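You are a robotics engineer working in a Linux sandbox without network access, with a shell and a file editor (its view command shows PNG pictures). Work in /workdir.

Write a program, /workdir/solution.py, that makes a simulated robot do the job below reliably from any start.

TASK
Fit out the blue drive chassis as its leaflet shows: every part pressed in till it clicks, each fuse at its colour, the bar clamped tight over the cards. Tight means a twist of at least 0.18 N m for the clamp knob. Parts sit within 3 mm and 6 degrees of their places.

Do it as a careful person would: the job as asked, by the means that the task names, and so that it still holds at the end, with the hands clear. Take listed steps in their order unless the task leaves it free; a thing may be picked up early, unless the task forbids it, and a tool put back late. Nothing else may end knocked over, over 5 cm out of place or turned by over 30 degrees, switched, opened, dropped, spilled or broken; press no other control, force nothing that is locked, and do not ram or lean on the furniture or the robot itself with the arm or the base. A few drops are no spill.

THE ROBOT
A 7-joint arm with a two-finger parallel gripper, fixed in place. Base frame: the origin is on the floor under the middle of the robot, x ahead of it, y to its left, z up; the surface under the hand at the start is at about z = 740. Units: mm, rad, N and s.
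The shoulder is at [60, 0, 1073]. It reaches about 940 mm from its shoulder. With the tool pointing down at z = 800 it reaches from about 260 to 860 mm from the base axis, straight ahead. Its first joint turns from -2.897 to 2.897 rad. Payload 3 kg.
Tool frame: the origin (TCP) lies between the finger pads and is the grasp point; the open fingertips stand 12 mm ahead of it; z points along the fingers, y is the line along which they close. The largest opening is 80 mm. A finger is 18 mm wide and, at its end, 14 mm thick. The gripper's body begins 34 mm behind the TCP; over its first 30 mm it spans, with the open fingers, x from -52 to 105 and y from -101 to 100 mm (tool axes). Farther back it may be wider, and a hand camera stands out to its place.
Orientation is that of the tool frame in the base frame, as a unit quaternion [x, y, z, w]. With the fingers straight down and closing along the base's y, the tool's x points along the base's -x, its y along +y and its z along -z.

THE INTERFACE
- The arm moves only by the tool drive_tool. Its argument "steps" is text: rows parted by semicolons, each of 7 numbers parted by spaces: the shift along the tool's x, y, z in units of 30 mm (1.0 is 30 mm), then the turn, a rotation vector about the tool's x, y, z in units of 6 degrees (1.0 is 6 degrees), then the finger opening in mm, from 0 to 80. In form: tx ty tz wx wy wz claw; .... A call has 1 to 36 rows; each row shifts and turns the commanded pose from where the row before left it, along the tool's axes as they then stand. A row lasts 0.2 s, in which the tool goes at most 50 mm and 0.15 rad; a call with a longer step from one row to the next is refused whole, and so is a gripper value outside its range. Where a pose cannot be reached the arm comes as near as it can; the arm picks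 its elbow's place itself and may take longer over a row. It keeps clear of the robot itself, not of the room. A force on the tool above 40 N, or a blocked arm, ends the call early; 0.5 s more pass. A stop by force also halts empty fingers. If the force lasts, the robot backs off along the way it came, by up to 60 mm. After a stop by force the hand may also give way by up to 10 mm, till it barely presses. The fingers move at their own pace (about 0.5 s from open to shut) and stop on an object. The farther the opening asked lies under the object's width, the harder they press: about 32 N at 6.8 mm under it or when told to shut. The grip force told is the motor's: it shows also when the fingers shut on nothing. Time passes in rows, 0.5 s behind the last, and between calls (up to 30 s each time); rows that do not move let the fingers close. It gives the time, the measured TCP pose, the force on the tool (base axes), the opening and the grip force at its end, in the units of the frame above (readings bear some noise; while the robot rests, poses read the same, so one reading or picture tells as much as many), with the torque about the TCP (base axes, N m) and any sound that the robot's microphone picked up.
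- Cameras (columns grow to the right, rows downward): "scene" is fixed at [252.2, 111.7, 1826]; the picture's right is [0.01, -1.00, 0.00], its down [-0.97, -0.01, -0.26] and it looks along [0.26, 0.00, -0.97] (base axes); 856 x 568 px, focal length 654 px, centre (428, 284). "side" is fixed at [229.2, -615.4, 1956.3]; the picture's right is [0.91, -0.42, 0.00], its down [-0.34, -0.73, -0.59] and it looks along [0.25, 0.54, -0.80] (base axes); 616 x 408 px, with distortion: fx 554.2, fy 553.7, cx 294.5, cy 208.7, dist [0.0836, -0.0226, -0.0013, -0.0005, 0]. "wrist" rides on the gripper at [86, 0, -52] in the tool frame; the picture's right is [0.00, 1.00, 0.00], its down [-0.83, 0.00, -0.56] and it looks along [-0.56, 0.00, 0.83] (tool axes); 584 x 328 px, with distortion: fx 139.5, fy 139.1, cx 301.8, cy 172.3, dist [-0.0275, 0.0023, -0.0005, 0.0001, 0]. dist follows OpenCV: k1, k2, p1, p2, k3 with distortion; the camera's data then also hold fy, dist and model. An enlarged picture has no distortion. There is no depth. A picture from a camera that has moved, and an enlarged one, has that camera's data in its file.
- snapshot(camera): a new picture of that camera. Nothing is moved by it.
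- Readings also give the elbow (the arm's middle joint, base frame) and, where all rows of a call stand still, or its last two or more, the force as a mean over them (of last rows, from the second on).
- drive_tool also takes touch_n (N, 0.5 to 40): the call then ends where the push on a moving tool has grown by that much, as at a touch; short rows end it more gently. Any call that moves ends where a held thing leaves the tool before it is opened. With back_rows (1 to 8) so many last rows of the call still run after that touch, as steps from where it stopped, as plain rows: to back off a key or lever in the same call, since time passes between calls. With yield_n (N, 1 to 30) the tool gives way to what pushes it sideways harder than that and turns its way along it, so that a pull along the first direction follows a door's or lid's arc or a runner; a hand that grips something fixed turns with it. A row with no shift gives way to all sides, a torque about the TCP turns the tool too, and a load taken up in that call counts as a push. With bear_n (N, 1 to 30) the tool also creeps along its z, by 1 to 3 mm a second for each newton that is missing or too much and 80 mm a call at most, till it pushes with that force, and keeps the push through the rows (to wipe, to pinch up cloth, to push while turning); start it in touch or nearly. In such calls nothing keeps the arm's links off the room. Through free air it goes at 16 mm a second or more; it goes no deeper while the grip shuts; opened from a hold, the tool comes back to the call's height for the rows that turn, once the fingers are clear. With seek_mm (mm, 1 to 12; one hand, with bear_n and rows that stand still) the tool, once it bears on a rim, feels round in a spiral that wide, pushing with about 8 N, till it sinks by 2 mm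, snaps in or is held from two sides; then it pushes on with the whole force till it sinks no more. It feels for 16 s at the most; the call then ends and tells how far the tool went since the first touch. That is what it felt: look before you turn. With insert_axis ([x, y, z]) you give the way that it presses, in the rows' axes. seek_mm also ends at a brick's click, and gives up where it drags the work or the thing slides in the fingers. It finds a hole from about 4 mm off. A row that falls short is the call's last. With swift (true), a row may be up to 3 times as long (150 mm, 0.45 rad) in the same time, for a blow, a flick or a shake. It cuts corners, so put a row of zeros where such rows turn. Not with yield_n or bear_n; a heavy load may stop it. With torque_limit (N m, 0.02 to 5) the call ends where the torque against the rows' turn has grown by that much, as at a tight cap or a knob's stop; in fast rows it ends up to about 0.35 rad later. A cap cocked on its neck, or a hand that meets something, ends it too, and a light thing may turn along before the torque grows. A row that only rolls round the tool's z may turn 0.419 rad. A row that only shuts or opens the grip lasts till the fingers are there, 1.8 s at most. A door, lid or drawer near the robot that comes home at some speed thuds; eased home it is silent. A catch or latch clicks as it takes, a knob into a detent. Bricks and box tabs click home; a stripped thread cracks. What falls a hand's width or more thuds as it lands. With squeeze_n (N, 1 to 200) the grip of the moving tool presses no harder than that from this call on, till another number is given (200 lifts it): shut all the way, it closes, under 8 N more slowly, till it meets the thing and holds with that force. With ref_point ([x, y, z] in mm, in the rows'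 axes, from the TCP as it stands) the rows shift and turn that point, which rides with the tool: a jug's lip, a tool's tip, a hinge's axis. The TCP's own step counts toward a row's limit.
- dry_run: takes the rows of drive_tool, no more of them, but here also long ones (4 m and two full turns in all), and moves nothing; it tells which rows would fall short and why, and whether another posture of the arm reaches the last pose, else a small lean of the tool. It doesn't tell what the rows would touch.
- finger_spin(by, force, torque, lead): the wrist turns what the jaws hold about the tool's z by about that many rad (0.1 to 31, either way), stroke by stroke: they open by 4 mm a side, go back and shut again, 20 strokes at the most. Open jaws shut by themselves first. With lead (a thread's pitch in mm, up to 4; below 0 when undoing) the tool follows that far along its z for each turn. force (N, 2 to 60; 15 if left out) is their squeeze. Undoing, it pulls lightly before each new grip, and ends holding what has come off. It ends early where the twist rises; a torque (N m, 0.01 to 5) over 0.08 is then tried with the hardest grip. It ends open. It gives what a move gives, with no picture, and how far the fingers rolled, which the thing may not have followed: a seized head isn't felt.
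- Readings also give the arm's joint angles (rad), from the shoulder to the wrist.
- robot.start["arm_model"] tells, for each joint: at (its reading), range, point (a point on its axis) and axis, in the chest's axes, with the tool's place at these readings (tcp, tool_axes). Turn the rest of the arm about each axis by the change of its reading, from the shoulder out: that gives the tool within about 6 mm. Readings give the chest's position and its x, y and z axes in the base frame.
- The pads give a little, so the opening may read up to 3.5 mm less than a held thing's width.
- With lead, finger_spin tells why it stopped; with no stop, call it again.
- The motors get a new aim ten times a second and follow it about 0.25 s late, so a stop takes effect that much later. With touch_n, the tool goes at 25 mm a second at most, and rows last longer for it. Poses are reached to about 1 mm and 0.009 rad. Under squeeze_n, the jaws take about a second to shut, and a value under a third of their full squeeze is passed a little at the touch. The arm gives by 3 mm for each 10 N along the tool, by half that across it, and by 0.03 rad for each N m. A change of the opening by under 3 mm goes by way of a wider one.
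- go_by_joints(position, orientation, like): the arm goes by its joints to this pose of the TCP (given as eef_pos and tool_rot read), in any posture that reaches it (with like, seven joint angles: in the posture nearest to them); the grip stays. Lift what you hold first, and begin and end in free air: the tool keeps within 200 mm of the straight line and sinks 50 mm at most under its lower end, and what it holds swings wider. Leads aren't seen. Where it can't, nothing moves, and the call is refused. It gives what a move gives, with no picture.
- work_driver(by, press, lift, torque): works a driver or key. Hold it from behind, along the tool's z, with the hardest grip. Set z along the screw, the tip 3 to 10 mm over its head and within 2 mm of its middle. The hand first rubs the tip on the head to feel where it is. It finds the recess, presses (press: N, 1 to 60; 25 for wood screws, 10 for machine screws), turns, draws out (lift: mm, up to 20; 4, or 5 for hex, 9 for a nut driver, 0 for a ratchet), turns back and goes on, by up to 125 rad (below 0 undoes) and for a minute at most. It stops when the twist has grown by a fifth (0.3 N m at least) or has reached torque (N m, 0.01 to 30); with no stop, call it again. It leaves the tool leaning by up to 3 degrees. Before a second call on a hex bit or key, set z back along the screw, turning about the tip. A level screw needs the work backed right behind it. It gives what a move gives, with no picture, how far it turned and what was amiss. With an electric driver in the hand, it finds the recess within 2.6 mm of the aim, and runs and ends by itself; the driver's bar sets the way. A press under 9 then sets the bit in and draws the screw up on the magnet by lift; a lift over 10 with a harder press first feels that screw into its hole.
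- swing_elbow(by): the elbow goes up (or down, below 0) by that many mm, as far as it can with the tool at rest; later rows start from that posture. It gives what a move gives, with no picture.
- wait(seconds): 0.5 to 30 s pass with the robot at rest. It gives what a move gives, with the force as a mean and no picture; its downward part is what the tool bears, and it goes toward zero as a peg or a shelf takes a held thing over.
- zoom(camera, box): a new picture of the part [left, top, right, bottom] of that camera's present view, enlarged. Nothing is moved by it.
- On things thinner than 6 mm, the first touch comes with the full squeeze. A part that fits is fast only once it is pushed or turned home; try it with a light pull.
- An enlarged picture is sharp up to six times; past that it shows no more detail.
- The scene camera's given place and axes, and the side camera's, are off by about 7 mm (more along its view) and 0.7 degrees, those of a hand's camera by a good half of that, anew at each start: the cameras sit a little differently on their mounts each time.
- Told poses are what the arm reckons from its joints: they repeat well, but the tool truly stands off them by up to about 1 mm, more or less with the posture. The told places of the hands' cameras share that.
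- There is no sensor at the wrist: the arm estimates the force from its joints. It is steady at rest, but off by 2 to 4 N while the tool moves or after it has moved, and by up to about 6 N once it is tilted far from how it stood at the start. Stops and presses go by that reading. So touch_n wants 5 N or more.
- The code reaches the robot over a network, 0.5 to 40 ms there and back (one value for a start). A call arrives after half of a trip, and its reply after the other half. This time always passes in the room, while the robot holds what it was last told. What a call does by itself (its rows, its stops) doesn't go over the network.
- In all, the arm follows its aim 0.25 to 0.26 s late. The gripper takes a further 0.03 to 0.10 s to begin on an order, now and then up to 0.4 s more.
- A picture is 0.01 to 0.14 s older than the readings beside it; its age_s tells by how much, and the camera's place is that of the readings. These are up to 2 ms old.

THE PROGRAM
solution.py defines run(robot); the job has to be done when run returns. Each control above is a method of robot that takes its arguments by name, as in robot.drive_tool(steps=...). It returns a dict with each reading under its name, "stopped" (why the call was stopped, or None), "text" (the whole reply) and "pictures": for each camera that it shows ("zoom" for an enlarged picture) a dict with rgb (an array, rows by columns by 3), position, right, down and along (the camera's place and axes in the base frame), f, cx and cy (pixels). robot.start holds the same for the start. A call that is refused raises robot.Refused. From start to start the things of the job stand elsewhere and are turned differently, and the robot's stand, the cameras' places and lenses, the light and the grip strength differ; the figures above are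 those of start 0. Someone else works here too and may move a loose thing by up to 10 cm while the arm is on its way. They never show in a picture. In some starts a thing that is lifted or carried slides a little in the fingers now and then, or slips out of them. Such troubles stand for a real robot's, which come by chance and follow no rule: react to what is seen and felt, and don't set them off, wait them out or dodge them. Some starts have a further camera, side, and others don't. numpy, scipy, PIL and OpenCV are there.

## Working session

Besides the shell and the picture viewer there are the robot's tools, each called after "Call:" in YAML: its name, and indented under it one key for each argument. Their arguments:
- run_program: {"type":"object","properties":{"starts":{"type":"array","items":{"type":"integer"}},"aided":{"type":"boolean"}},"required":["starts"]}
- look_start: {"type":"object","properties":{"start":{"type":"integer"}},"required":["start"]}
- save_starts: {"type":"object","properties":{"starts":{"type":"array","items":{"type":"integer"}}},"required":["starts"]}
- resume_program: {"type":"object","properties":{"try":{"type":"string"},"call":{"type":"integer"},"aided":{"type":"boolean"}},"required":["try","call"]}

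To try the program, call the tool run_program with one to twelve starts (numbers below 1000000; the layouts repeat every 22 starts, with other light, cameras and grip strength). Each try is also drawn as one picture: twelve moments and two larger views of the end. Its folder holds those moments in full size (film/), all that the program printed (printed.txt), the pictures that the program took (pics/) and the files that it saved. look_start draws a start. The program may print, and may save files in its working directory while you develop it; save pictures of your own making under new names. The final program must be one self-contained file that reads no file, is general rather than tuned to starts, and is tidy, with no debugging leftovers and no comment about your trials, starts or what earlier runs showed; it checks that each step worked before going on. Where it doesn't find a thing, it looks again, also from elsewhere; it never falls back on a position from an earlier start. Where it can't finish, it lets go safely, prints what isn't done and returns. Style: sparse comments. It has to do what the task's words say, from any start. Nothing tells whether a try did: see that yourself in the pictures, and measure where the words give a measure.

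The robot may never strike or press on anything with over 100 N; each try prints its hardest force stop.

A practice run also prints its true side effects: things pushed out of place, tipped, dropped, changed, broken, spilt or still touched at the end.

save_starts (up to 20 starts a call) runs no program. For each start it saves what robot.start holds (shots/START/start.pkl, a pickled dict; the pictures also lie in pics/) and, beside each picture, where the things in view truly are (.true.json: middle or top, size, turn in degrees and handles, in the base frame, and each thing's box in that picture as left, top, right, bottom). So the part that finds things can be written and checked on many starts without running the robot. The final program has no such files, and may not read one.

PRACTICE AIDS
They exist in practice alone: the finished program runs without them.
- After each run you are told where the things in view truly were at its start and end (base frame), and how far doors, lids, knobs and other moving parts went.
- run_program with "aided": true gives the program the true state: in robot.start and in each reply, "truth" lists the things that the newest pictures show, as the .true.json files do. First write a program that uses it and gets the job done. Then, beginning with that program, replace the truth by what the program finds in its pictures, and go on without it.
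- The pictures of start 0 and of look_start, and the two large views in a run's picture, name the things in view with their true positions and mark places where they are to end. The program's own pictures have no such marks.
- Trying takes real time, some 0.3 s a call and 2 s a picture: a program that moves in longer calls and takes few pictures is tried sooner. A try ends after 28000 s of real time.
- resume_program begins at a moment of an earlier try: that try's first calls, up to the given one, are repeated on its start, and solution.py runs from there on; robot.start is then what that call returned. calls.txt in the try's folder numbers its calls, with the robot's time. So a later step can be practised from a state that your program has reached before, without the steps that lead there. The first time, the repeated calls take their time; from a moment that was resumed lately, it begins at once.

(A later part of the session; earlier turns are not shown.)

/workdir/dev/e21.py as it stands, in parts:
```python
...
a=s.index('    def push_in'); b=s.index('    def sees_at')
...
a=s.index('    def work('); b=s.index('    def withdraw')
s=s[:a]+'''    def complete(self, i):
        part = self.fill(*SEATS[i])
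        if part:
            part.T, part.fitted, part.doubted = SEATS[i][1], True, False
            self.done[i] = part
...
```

Call:
run_program:
  starts: [118,119,120,121]

```text
start 118: the program ran to its end; ended at 1403 s after 886 calls; force stops 0; side effects: none; picture: runs/058_start118/film.png
truly, at the start (base frame, mm): retaining bar middle [557.0, -230.0, 756.0], turned -137.0 degrees; main card middle [726.0, -48.0, 788.0], turned -169.0 degrees; axis card middle [782.0, -37.0, 788.0], turned -169.0 degrees; axis card middle [665.0, -60.0, 788.0], turned -169.0 degrees; axis card middle [753.0, -43.0, 788.0], turned -169.0 degrees; axis card middle [694.0, -54.0, 788.0], turned -169.0 degrees; yellow fuse middle [417.0, -462.0, 763.0], turned -134.0 degrees; green fuse middle [335.0, -556.0, 744.0], turned -153.0 degrees; orange fuse middle [449.0, -429.0, 763.0], turned -134.0 degrees; relay middle [438.0, -170.0, 758.0], turned -160.0 degrees; relay middle [467.0, -712.0, 758.0], turned -115.0 degrees; terminal block middle [450.0, -662.0, 754.0], turned 116.0 degrees; terminal block middle [572.0, -638.0, 754.0], turned 72.0 degrees; terminal block middle [309.0, -398.0, 754.0], turned 13.0 degrees; terminal block middle [348.0, -303.0, 754.0], turned -77.0 degrees; clamp knob middle [771.0, -190.0, 748.0], turned -62.0 degrees
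truly, at the end (base frame, mm): retaining bar middle [690.0, -370.0, 844.0], turned 45.0 degrees; main card middle [735.0, -326.0, 797.0], turned -135.0 degrees; axis card middle [666.0, -395.0, 797.0], turned -135.0 degrees; axis card middle [688.0, -373.0, 797.0], turned -135.0 degrees; axis card middle [643.0, -419.0, 798.0], turned -135.0 degrees; axis card middle [710.0, -350.0, 797.0], turned -135.0 degrees; yellow fuse middle [709.0, -214.0, 770.0], turned -135.0 degrees; green fuse middle [690.0, -233.0, 770.0], turned 45.0 degrees; orange fuse middle [671.0, -252.0, 769.0], turned 45.0 degrees; relay middle [644.0, -279.0, 771.0], turned -135.0 degrees; relay middle [612.0, -310.0, 772.0], turned -135.0 degrees; terminal block middle [567.0, -355.0, 768.0], turned -135.0 degrees; terminal block middle [529.0, -393.0, 768.0], turned 45.0 degrees; terminal block middle [548.0, -374.0, 768.0], turned -135.0 degrees; terminal block middle [586.0, -336.0, 768.0], turned -135.0 degrees; clamp knob middle [610.0, -450.0, 856.0], turned -26.0 degrees
At 303 s the fingers did not get hold of the axis card.
The chassis is fitted out.

start 119: the program ran to its end; ended at 1377 s after 899 calls; force stops 0; side effects: none; picture: runs/058_start119/film.png
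truly, at the start (base frame, mm): retaining bar middle [246.0, 596.0, 756.0], turned -45.0 degrees; main card middle [125.0, 810.0, 788.0], turned -48.0 degrees; axis card middle [87.0, 852.0, 788.0], turned -48.0 degrees; axis card middle [167.0, 763.0, 788.0], turned -48.0 degrees; axis card middle [107.0, 830.0, 788.0], turned -48.0 degrees; axis card middle [147.0, 786.0, 788.0], turned -48.0 degrees; yellow fuse middle [495.0, 438.0, 763.0], turned -45.0 degrees; green fuse middle [471.0, 306.0, 744.0], turned -140.0 degrees; orange fuse middle [462.0, 471.0, 763.0], turned -45.0 degrees; relay middle [724.0, 595.0, 758.0], turned -67.0 degrees; relay middle [512.0, 592.0, 758.0], turned -122.0 degrees; terminal block middle [201.0, 491.0, 754.0], turned 161.0 degrees; terminal block middle [311.0, 594.0, 754.0], turned -142.0 degrees; terminal block middle [707.0, 532.0, 754.0], turned -2.0 degrees; terminal block middle [429.0, 511.0, 754.0], turned 43.0 degrees; clamp knob middle [59.0, 703.0, 748.0], turned -126.0 degrees
truly, at the end (base frame, mm): retaining bar middle [407.0, 724.0, 844.0], turned 135.0 degrees; main card middle [361.0, 770.0, 797.0], turned -45.0 degrees; axis card middle [454.0, 679.0, 797.0], turned -45.0 degrees; axis card middle [386.0, 746.0, 798.0], turned -45.0 degrees; axis card middle [431.0, 701.0, 797.0], turned -45.0 degrees; axis card middle [408.0, 723.0, 797.0], turned -45.0 degrees; yellow fuse middle [249.0, 744.0, 770.0], turned 135.0 degrees; green fuse middle [268.0, 725.0, 769.0], turned 135.0 degrees; orange fuse middle [288.0, 706.0, 770.0], turned -45.0 degrees; relay middle [346.0, 647.0, 772.0], turned -45.0 degrees; relay middle [314.0, 679.0, 772.0], turned 135.0 degrees; terminal block middle [409.0, 583.0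, 768.0], turned -45.0 degrees; terminal block middle [390.0, 602.0, 768.0], turned 135.0 degrees; terminal block middle [429.0, 564.0, 768.0], turned 134.0 degrees; terminal block middle [371.0, 622.0, 768.0], turned -45.0 degrees; clamp knob middle [486.0, 646.0, 856.0], turned -126.0 degrees
At 481 s the orange fuse is no longer where it was.
At 851 s the knob did not sit in the fingers as expected.
The chassis is fitted out.

start 120: the program ran to its end; ended at 1414 s after 926 calls; force stops 0; side effects: none; picture: runs/058_start120/film.png
truly, at the start (base frame, mm): retaining bar middle [549.0, 186.0, 756.0], turned -83.0 degrees; main card middle [568.0, 416.0, 788.0], turned -76.0 degrees; axis card middle [554.0, 471.0, 788.0], turned -76.0 degrees; axis card middle [583.0, 355.0, 788.0], turned -76.0 degrees; axis card middle [561.0, 442.0, 788.0], turned -76.0 degrees; axis card middle [575.0, 384.0, 788.0], turned -76.0 degrees; yellow fuse middle [598.0, -90.0, 763.0], turned -92.0 degrees; green fuse middle [596.0, -136.0, 763.0], turned -92.0 degrees; orange fuse middle [537.0, -38.0, 744.0], turned -31.0 degrees; relay middle [826.0, -169.0, 758.0], turned -127.0 degrees; relay middle [725.0, -213.0, 758.0], turned 177.0 degrees; terminal block middle [486.0, -190.0, 754.0], turned -69.0 degrees; terminal block middle [460.0, 74.0, 754.0], turned -88.0 degrees; terminal block middle [537.0, -95.0, 754.0], turned 19.0 degrees; terminal block middle [474.0, 29.0, 754.0], turned -68.0 degrees; clamp knob middle [686.0, 437.0, 748.0], turned 104.0 degrees
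truly, at the end (base frame, mm): retaining bar middle [750.0, 175.0, 844.0], turned -90.0 degrees; main card middle [750.0, 240.0, 797.0], turned -90.0 degrees; axis card middle [751.0, 109.0, 798.0], turned -90.0 degrees; axis card middle [750.0, 173.0, 797.0], turned -90.0 degrees; axis card middle [750.0, 141.0, 798.0], turned -90.0 degrees; axis card middle [750.0, 205.0, 797.0], turned -90.0 degrees; yellow fuse middle [652.0, 300.0, 769.0], turned 90.0 degrees; green fuse middle [652.0, 273.0, 770.0], turned 90.0 degrees; orange fuse middle [652.0, 246.0, 770.0], turned 90.0 degrees; relay middle [652.0, 164.0, 772.0], turned -90.0 degrees; relay middle [652.0, 209.0, 772.0], turned 90.0 degrees; terminal block middle [652.0, 127.0, 768.0], turned -90.0 degrees; terminal block middle [652.0, 46.0, 768.0], turned 89.0 degrees; terminal block middle [652.0, 73.0, 768.0], turned -89.0 degrees; terminal block middle [652.0, 100.0, 768.0], turned 89.0 degrees; clamp knob middle [750.0, 287.0, 856.0], turned -26.0 degrees
At 507 s the relay is no longer where it was.
At 694 s the terminal block slipped out of the fingers.
At 741 s the terminal block slipped out of the fingers.
The chassis is fitted out.

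start 121: the program ran to its end; ended at 1289 s after 806 calls; force stops 0; side effects: none; picture: runs/058_start121/film.png
truly, at the start (base frame, mm): retaining bar middle [547.0, 210.0, 756.0], turned -96.0 degrees; main card middle [717.0, 439.0, 788.0], turned -73.0 degrees; axis card middle [701.0, 493.0, 788.0], turned -73.0 degrees; axis card middle [735.0, 378.0, 788.0], turned -73.0 degrees; axis card middle [709.0, 465.0, 788.0], turned -73.0 degrees; axis card middle [726.0, 407.0, 788.0], turned -73.0 degrees; yellow fuse middle [597.0, -89.0, 763.0], turned -91.0 degrees; green fuse middle [596.0, -135.0, 763.0], turned -91.0 degrees; orange fuse middle [595.0, 10.0, 744.0], turned -85.0 degrees; relay middle [903.0, -94.0, 758.0], turned 178.0 degrees; relay middle [497.0, -16.0, 758.0], turned -148.0 degrees; terminal block middle [837.0, -141.0, 754.0], turned 8.0 degrees; terminal block middle [627.0, -223.0, 754.0], turned 29.0 degrees; terminal block middle [491.0, 145.0, 754.0], turned -23.0 degrees; terminal block middle [528.0, -97.0, 754.0], turned -27.0 degrees; clamp knob middle [556.0, 400.0, 748.0], turned -178.0 degrees
truly, at the end (base frame, mm): retaining bar middle [749.0, 175.0, 844.0], turned -90.0 degrees; main card middle [751.0, 240.0, 797.0], turned -90.0 degrees; axis card middle [751.0, 141.0, 797.0], turned -90.0 degrees; axis card middle [750.0, 173.0, 797.0], turned -90.0 degrees; axis card middle [750.0, 109.0, 798.0], turned -90.0 degrees; axis card middle [751.0, 205.0, 797.0], turned -90.0 degrees; yellow fuse middle [652.0, 300.0, 769.0], turned -90.0 degrees; green fuse middle [652.0, 273.0, 769.0], turned 90.0 degrees; orange fuse middle [652.0, 246.0, 770.0], turned 90.0 degrees; relay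 middle [652.0, 164.0, 772.0], turned 90.0 degrees; relay middle [653.0, 208.0, 771.0], turned -90.0 degrees; terminal block middle [652.0, 127.0, 768.0], turned 90.0 degrees; terminal block middle [652.0, 73.0, 768.0], turned 90.0 degrees; terminal block middle [652.0, 46.0, 768.0], turned -90.0 degrees; terminal block middle [652.0, 100.0, 768.0], turned 90.0 degrees; clamp knob middle [750.0, 63.0, 856.0], turned 156.0 degrees
At 344 s the fingers did not get hold of the axis card.
At 510 s the orange fuse is no longer where it was.
The chassis is fitted out.
```

View /workdir/runs/058_start118/film.png

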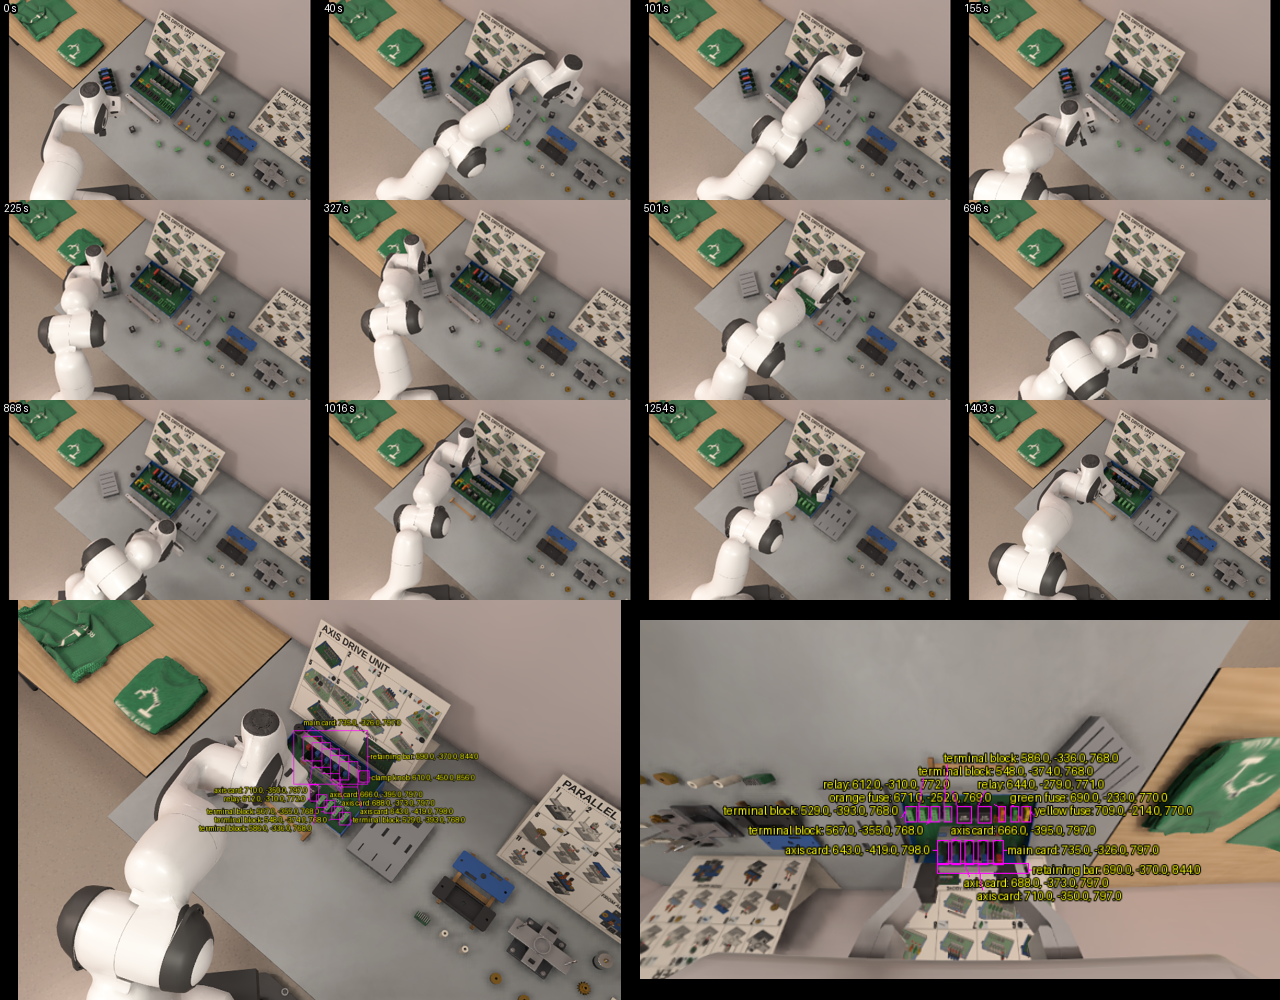

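View /workdir/runs/058_start119/film.png

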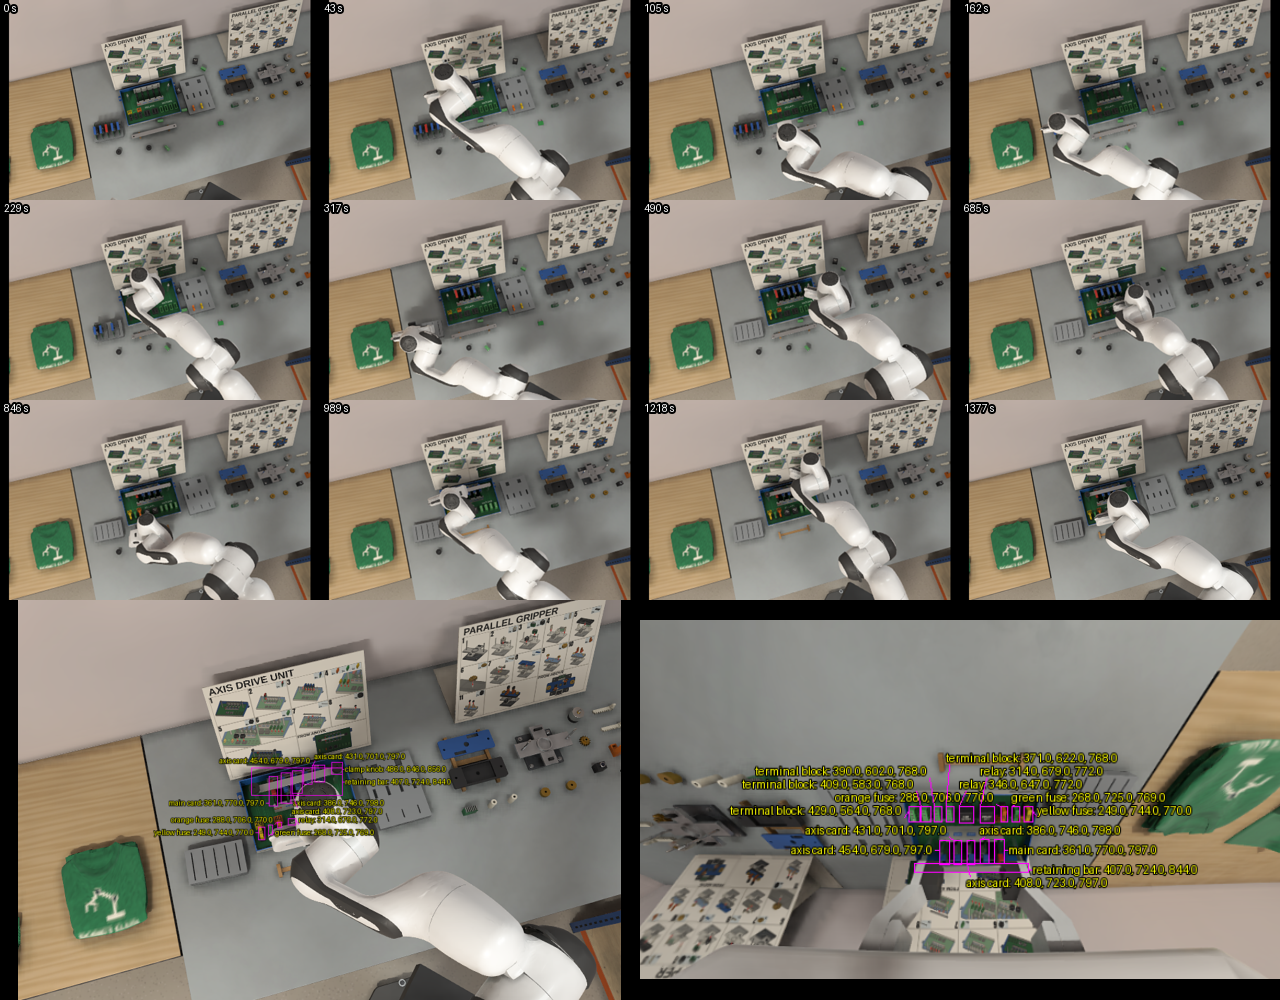

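View /workdir/runs/058_start120/film.png

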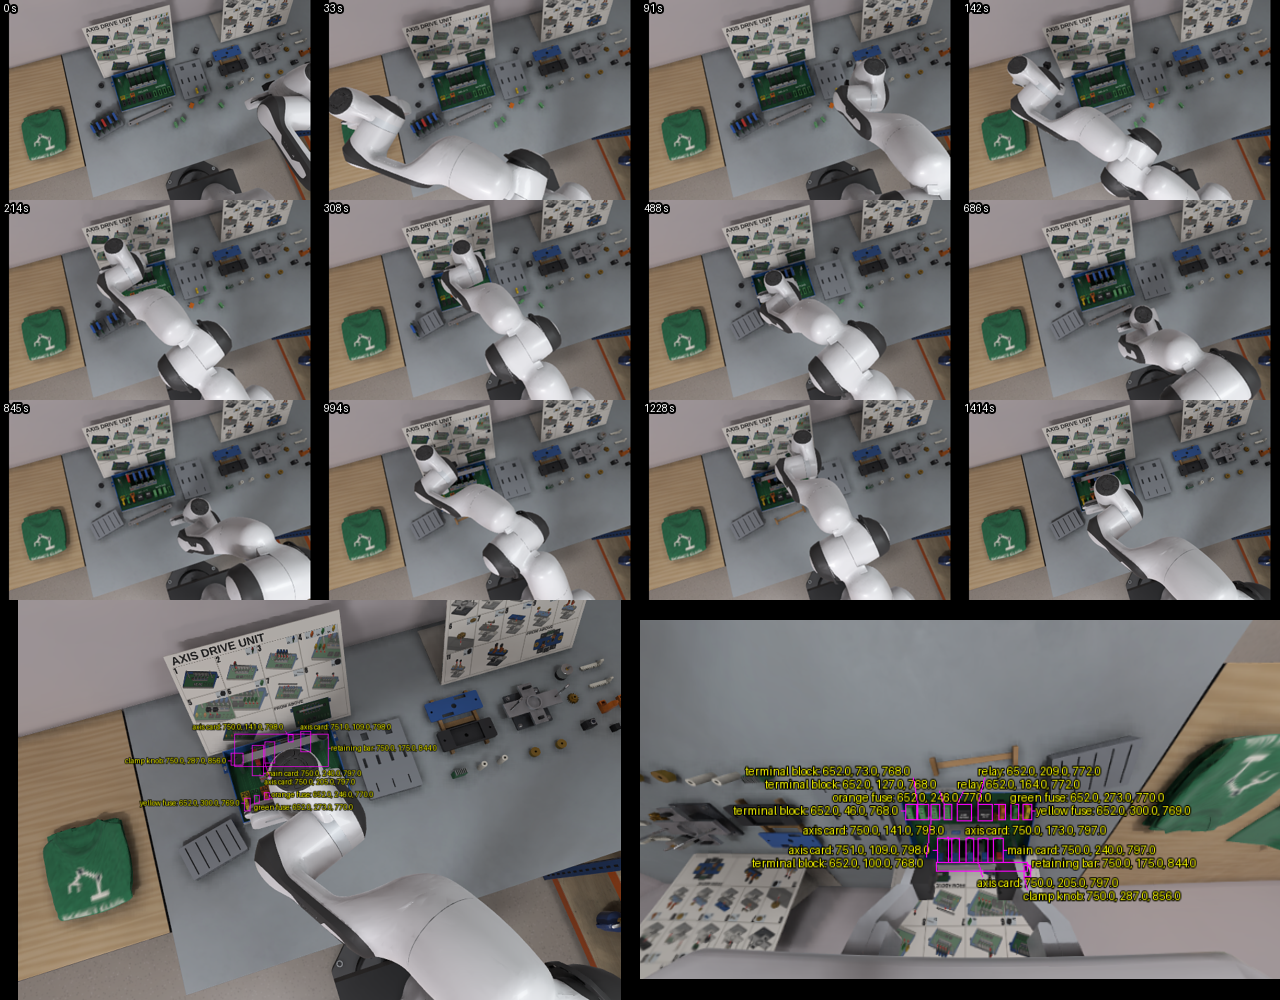

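View /workdir/runs/058_start121/film.png

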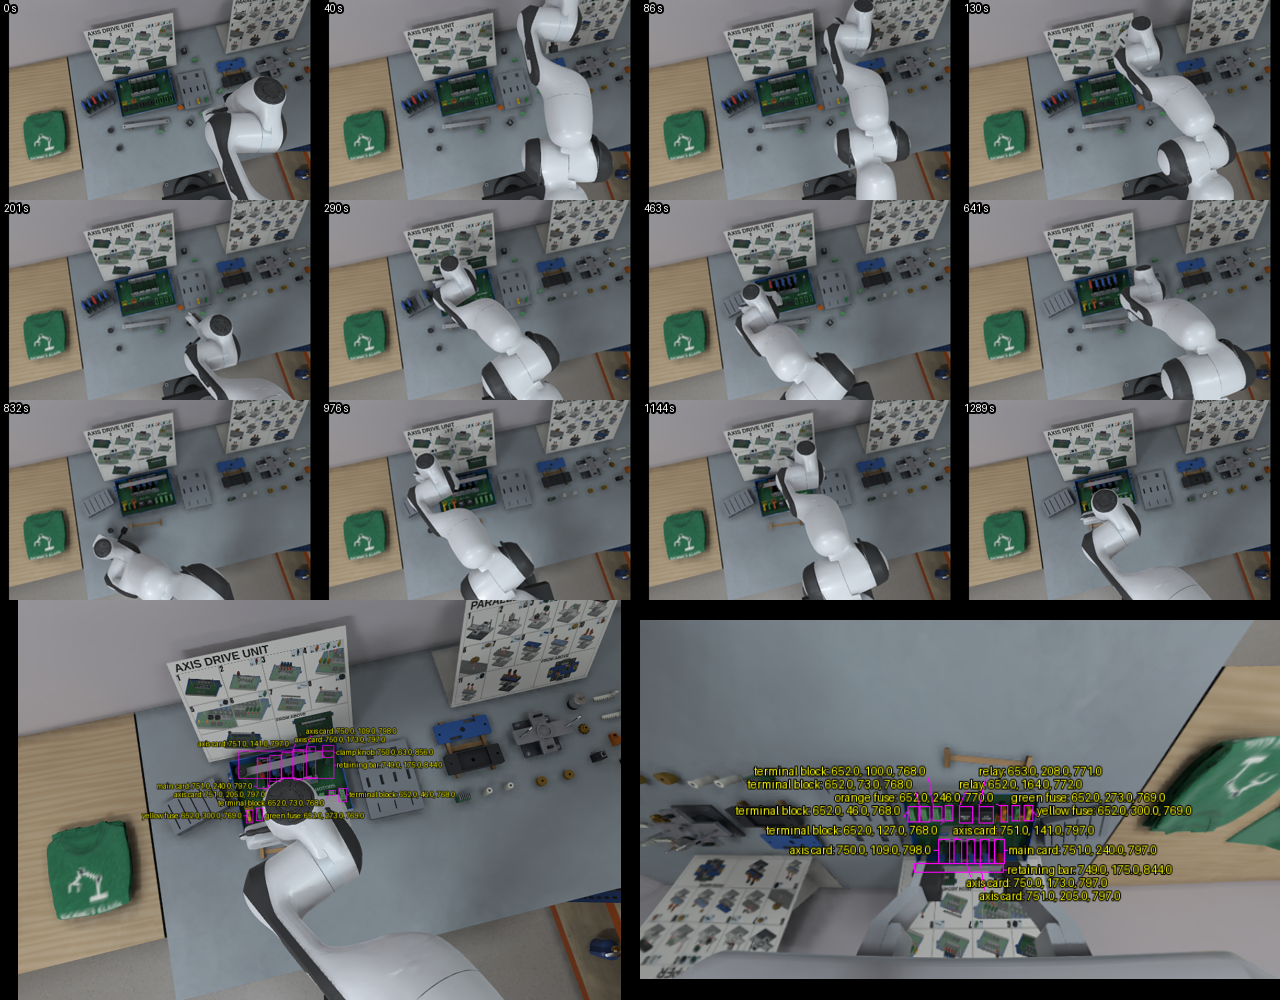

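```bash
cd /workdir; ls runs/058_start118 runs/058_start118/film; tail -40 runs/058_start118/calls.txt | cut -c1-220; sed -n '/def tighten/,/^# ---/p' solution.py
```

```text
runs/058_start118:
calls.txt
film
film.png
pics
printed.txt
solution.py

runs/058_start118/film:
00_0s.png
01_40s.png
02_101s.png
03_155s.png
04_225s.png
05_327s.png
06_501s.png
07_696s.png
08_868s.png
09_1016s.png
10_1254s.png
11_1403s.png
847 1306.7 s drive_tool
848 1308.7 s drive_tool
849 1313.5 s drive_tool
850 1317.5 s drive_tool
851 1318.6 s drive_tool
852 1319.8 s drive_tool
853 1321.7 s drive_tool
854 1326.5 s drive_tool
855 1330.4 s drive_tool
856 1331.6 s drive_tool
857 1332.7 s drive_tool
858 1334.3 s drive_tool
859 1339.0 s drive_tool
860 1343.0 s drive_tool
861 1344.1 s drive_tool
862 1345.2 s drive_tool
863 1346.6 s drive_tool
864 1351.3 s drive_tool
865 1355.5 s drive_tool
866 1356.6 s drive_tool
867 1357.8 s drive_tool
868 1359.8 s drive_tool
869 1364.5 s drive_tool
870 1368.7 s drive_tool
871 1369.9 s drive_tool
872 1371.0 s drive_tool
873 1372.4 s drive_tool
874 1377.2 s drive_tool
875 1381.3 s drive_tool
876 1382.4 s drive_tool
877 1383.6 s drive_tool
878 1385.2 s drive_tool
879 1389.9 s drive_tool
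880 1394.0 s drive_tool
881 1395.2 s drive_tool
882 1396.3 s drive_tool
883 1398.3 s drive_tool
884 1399.7 s drive_tool
885 1399.7 s zoom
886 1403.1 s drive_tool
    def tighten(self, seat, hold, sweep):
        """Turns a knob down its stud in strokes; tells whether it ended tight.

        The jaws are the torque limiter. They ride over the knob's corners at 0.25 to 0.35 N m,
        which shows in their opening.
        """
        arm, slips = self.arm, 0

        def tool(angle, height=0.):
            return seat @ shift(z=height) @ turn(Z, -angle) @ hold

        def arc(first, last, sinking):
            return [tool(angle, -sinking * angle / sweep) for angle in np.linspace(first, last, abs(last - first) // 8 + 2)]

        self.cell.travel(tool(0, 24), KNOB_OPENING)
        arm.settle(tool(0, 24), within=.5)
        if self.feel_down(-24 * Z) > 3:
            raise Trouble("the fingers did not get round the knob")
        for _ in range(3000 // sweep):
            widths, arm.opening = [], 0
            for first, last in ((0, sweep - 30), (sweep - 30, sweep - 15), (sweep - 15, sweep)):
                stopped = arm.drive(arc(first, last, 1), squeeze_n=26)
                widths.append(arm.width)
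                if stopped:
                    break
            slips = slips + 1 if np.ptp(widths) > .9 else 0
            arm.grip(KNOB_OPENING, squeeze_n=200)
            if slips == 2 or stopped or min(widths) < 22:
                break
            self.cell.follow(arc(sweep, 0, 0))
        arm.nudge(24 * Z, 8)
        return slips == 2


# ---------------------------------------------------------------- the job
```

```bash
cd /workdir && cat > dev/knobs.sh <<'EOF'
#!/bin/bash
# last zooms of each run: knob checks
files=""
for r in "$@"; do
  z=$(ls runs/$r/pics/*zoom*.png | tail -6)
  files="$files $z"
done
python3 mont.py pics/a.png 6 $files
EOF
chmod +x dev/knobs.sh; ls runs/058_start118/pics | tail -12; cat mont.py; dev/knobs.sh 058_start118 058_start119 058_start120 058_start121
```

```text
828_zoom.json
828_zoom.png
832_zoom.json
832_zoom.png
840_zoom.json
840_zoom.png
842_zoom.json
842_zoom.png
855_zoom.json
855_zoom.png
944_zoom.json
944_zoom.png
import sys,cv2,numpy as np
out=sys.argv[1]; cols=int(sys.argv[2]); fs=sys.argv[3:]
ims=[cv2.imread(f) for f in fs]
h=max(i.shape[0] for i in ims); w=max(i.shape[1] for i in ims)
rows=(len(ims)+cols-1)//cols
M=np.zeros((rows*h,cols*w,3),np.uint8)
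for k,i in enumerate(ims):
    r,c=divmod(k,cols); M[r*h:r*h+i.shape[0],c*w:c*w+i.shape[1]]=i
    cv2.putText(M,fs[k].split('/')[-1][:-4],(c*w+3,r*h+12),0,0.45,(255,0,255),1)
cv2.imwrite(out,M)
```

Call:
run_program:
  starts: [100,101,102,103]

```text
start 100: the program ran to its end; ended at 1454 s after 969 calls; force stops 0; side effects: none; picture: runs/059_start100/film.png
truly, at the start (base frame, mm): retaining bar middle [521.0, 209.0, 756.0], turned -99.0 degrees; main card middle [732.0, 463.0, 788.0], turned -85.0 degrees; axis card middle [727.0, 520.0, 788.0], turned -85.0 degrees; axis card middle [737.0, 400.0, 788.0], turned -85.0 degrees; axis card middle [729.0, 490.0, 788.0], turned -85.0 degrees; axis card middle [734.0, 430.0, 788.0], turned -85.0 degrees; yellow fuse middle [561.0, -73.0, 744.0], turned -168.0 degrees; green fuse middle [519.0, -126.0, 744.0], turned 163.0 degrees; orange fuse middle [559.0, -18.0, 744.0], turned -179.0 degrees; relay middle [857.0, -99.0, 758.0], turned -89.0 degrees; relay middle [800.0, -194.0, 758.0], turned 111.0 degrees; terminal block middle [424.0, 75.0, 754.0], turned -29.0 degrees; terminal block middle [777.0, -2.0, 752.0], turned 90.0 degrees; terminal block middle [654.0, -207.0, 754.0], turned -144.0 degrees; terminal block middle [490.0, 22.0, 754.0], turned 44.0 degrees; clamp knob middle [538.0, 461.0, 748.0], turned -169.0 degrees
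truly, at the end (base frame, mm): retaining bar middle [750.0, 175.0, 844.0], turned -90.0 degrees; main card middle [750.0, 240.0, 797.0], turned -90.0 degrees; axis card middle [751.0, 109.0, 798.0], turned -90.0 degrees; axis card middle [750.0, 173.0, 797.0], turned -90.0 degrees; axis card middle [750.0, 141.0, 797.0], turned -90.0 degrees; axis card middle [750.0, 205.0, 797.0], turned -90.0 degrees; yellow fuse middle [651.0, 300.0, 770.0], turned -90.0 degrees; green fuse middle [652.0, 273.0, 769.0], turned -90.0 degrees; orange fuse middle [653.0, 246.0, 769.0], turned 90.0 degrees; relay middle [652.0, 209.0, 772.0], turned -90.0 degrees; relay middle [652.0, 164.0, 772.0], turned 90.0 degrees; terminal block middle [652.0, 73.0, 768.0], turned -90.0 degrees; terminal block middle [652.0, 46.0, 768.0], turned 90.0 degrees; terminal block middle [652.0, 127.0, 768.0], turned -90.0 degrees; terminal block middle [652.0, 100.0, 768.0], turned 90.0 degrees; clamp knob middle [750.0, 287.0, 856.0], turned -168.0 degrees
At 397 s the yellow fuse did not sit in the fingers as expected.
At 411 s the yellow fuse is no longer where it was.
The chassis is fitted out.

start 101: the program ran to its end; ended at 1383 s after 864 calls; force stops 0; side effects: none; picture: runs/059_start101/film.png
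truly, at the start (base frame, mm): retaining bar middle [379.0, 462.0, 756.0], turned -50.0 degrees; main card middle [250.0, 756.0, 788.0], turned -64.0 degrees; axis card middle [225.0, 807.0, 788.0], turned -64.0 degrees; axis card middle [277.0, 699.0, 788.0], turned -64.0 degrees; axis card middle [238.0, 780.0, 788.0], turned -64.0 degrees; axis card middle [264.0, 726.0, 788.0], turned -64.0 degrees; yellow fuse middle [601.0, 332.0, 763.0], turned -45.0 degrees; green fuse middle [634.0, 300.0, 763.0], turned -45.0 degrees; orange fuse middle [569.0, 365.0, 763.0], turned -45.0 degrees; relay middle [372.0, 382.0, 758.0], turned 147.0 degrees; relay middle [656.0, 226.0, 758.0], turned 118.0 degrees; terminal block middle [790.0, 346.0, 754.0], turned -90.0 degrees; terminal block middle [519.0, 308.0, 754.0], turned 148.0 degrees; terminal block middle [489.0, 355.0, 754.0], turned 126.0 degrees; terminal block middle [800.0, 386.0, 746.0], turned -57.0 degrees; clamp knob middle [74.0, 619.0, 748.0], turned -62.0 degrees
truly, at the end (base frame, mm): retaining bar middle [512.0, 619.0, 844.0], turned 135.0 degrees; main card middle [468.0, 664.0, 798.0], turned -45.0 degrees; axis card middle [560.0, 571.0, 797.0], turned -45.0 degrees; axis card middle [492.0, 640.0, 797.0], turned -45.0 degrees; axis card middle [537.0, 595.0, 798.0], turned -45.0 degrees; axis card middle [515.0, 617.0, 797.0], turned -45.0 degrees; yellow fuse middle [355.0, 638.0, 769.0], turned -45.0 degrees; green fuse middle [374.0, 619.0, 770.0], turned 135.0 degrees; orange fuse middle [393.0, 600.0, 769.0], turned 135.0 degrees; relay middle [451.0, 541.0, 772.0], turned -45.0 degrees; relay middle [420.0, 573.0, 772.0], turned -45.0 degrees; terminal block middle [496.0, 496.0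, 768.0], turned 135.0 degrees; terminal block middle [515.0, 477.0, 768.0], turned 135.0 degrees; terminal block middle [477.0, 515.0, 768.0], turned 135.0 degrees; terminal block middle [535.0, 458.0, 768.0], turned -44.0 degrees; clamp knob middle [592.0, 540.0, 856.0], turned 123.0 degrees
At 493 s the relay is no longer where it was.
At 669 s the terminal block slipped out of the fingers.
At 838 s the bar slipped out of the fingers.
The chassis is fitted out.

start 102: the program ran to its end; ended at 1349 s after 914 calls; force stops 0; side effects: none; picture: runs/059_start102/film.png
truly, at the start (base frame, mm): retaining bar middle [540.0, 41.0, 756.0], turned -94.0 degrees; main card middle [676.0, 334.0, 788.0], turned -81.0 degrees; axis card middle [667.0, 391.0, 788.0], turned -81.0 degrees; axis card middle [686.0, 272.0, 788.0], turned -81.0 degrees; axis card middle [672.0, 361.0, 788.0], turned -81.0 degrees; axis card middle [682.0, 302.0, 788.0], turned -81.0 degrees; yellow fuse middle [610.0, -190.0, 763.0], turned -90.0 degrees; green fuse middle [524.0, -323.0, 744.0], turned 125.0 degrees; orange fuse middle [486.0, -95.0, 744.0], turned 127.0 degrees; relay middle [732.0, -98.0, 760.0], turned 90.0 degrees; relay middle [494.0, -192.0, 758.0], turned 107.0 degrees; terminal block middle [479.0, -71.0, 754.0], turned -101.0 degrees; terminal block middle [419.0, -203.0, 754.0], turned 108.0 degrees; terminal block middle [848.0, -186.0, 754.0], turned 8.0 degrees; terminal block middle [642.0, -90.0, 754.0], turned -70.0 degrees; clamp knob middle [493.0, 241.0, 748.0], turned -140.0 degrees
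truly, at the end (base frame, mm): retaining bar middle [749.0, 75.0, 844.0], turned 90.0 degrees; main card middle [751.0, 140.0, 797.0], turned -90.0 degrees; axis card middle [750.0, 105.0, 797.0], turned -90.0 degrees; axis card middle [751.0, 9.0, 797.0], turned -90.0 degrees; axis card middle [751.0, 73.0, 797.0], turned -90.0 degrees; axis card middle [750.0, 41.0, 797.0], turned -90.0 degrees; yellow fuse middle [653.0, 200.0, 769.0], turned 90.0 degrees; green fuse middle [653.0, 173.0, 770.0], turned 90.0 degrees; orange fuse middle [652.0, 146.0, 769.0], turned 90.0 degrees; relay middle [652.0, 64.0, 772.0], turned 90.0 degrees; relay middle [652.0, 108.0, 772.0], turned 90.0 degrees; terminal block middle [652.0, 27.0, 768.0], turned -90.0 degrees; terminal block middle [652.0, -27.0, 768.0], turned 90.0 degrees; terminal block middle [652.0, 0.0, 768.0], turned 89.0 degrees; terminal block middle [652.0, -54.0, 768.0], turned -90.0 degrees; clamp knob middle [750.0, 187.0, 856.0], turned -126.0 degrees
At 343 s the yellow fuse slipped out of the fingers.
At 684 s the relay is no longer where it was.
At 836 s the fingers did not get hold of the terminal block.
The chassis is fitted out.

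start 103: the program ran to its end; ended at 1230 s after 816 calls; force stops 0; side effects: none; picture: runs/059_start103/film.png
truly, at the start (base frame, mm): retaining bar middle [472.0, -290.0, 756.0], turned -139.0 degrees; main card middle [733.0, -174.0, 788.0], turned -136.0 degrees; axis card middle [774.0, -134.0, 788.0], turned -136.0 degrees; axis card middle [688.0, -218.0, 788.0], turned -136.0 degrees; axis card middle [753.0, -155.0, 788.0], turned -136.0 degrees; axis card middle [710.0, -197.0, 788.0], turned -136.0 degrees; yellow fuse middle [332.0, -530.0, 763.0], turned -135.0 degrees; green fuse middle [204.0, -580.0, 744.0], turned -160.0 degrees; orange fuse middle [365.0, -498.0, 763.0], turned -135.0 degrees; relay middle [529.0, -605.0, 758.0], turned -72.0 degrees; relay middle [495.0, -756.0, 758.0], turned -76.0 degrees; terminal block middle [351.0, -389.0, 754.0], turned -94.0 degrees; terminal block middle [325.0, -348.0, 754.0], turned 87.0 degrees; terminal block middle [459.0, -520.0, 754.0], turned -16.0 degrees; terminal block middle [142.0, -499.0, 754.0], turned 174.0 degrees; clamp knob middle [564.0, -133.0, 748.0], turned 140.0 degrees
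truly, at the end (base frame, mm): retaining bar middle [618.0, -442.0, 844.0], turned 45.0 degrees; main card middle [665.0, -397.0, 797.0], turned -135.0 degrees; axis card middle [572.0, -489.0, 797.0], turned -135.0 degrees; axis card middle [640.0, -421.0, 797.0], turned -135.0 degrees; axis card middle [595.0, -466.0, 797.0], turned -135.0 degrees; axis card middle [617.0, -444.0, 797.0], turned -135.0 degrees; yellow fuse middle [638.0, -285.0, 770.0], turned -135.0 degrees; green fuse middle [619.0, -304.0, 769.0], turned -135.0 degrees; orange fuse middle [600.0, -323.0, 769.0], turned 45.0 degrees; relay middle [573.0, -349.0, 772.0], turned -135.0 degrees; relay middle [542.0, -381.0, 772.0], turned 45.0 degrees; terminal block middle [477.0, -445.0, 768.0], turned -135.0 degrees; terminal block middle [515.0, -407.0, 768.0], turned 45.0 degrees; terminal block middle [458.0, -464.0, 768.0], turned -135.0 degrees; terminal block middle [496.0, -426.0, 768.0], turned -135.0 degrees; clamp knob middle [698.0, -363.0, 856.0], turned -107.0 degrees
The chassis is fitted out.
```

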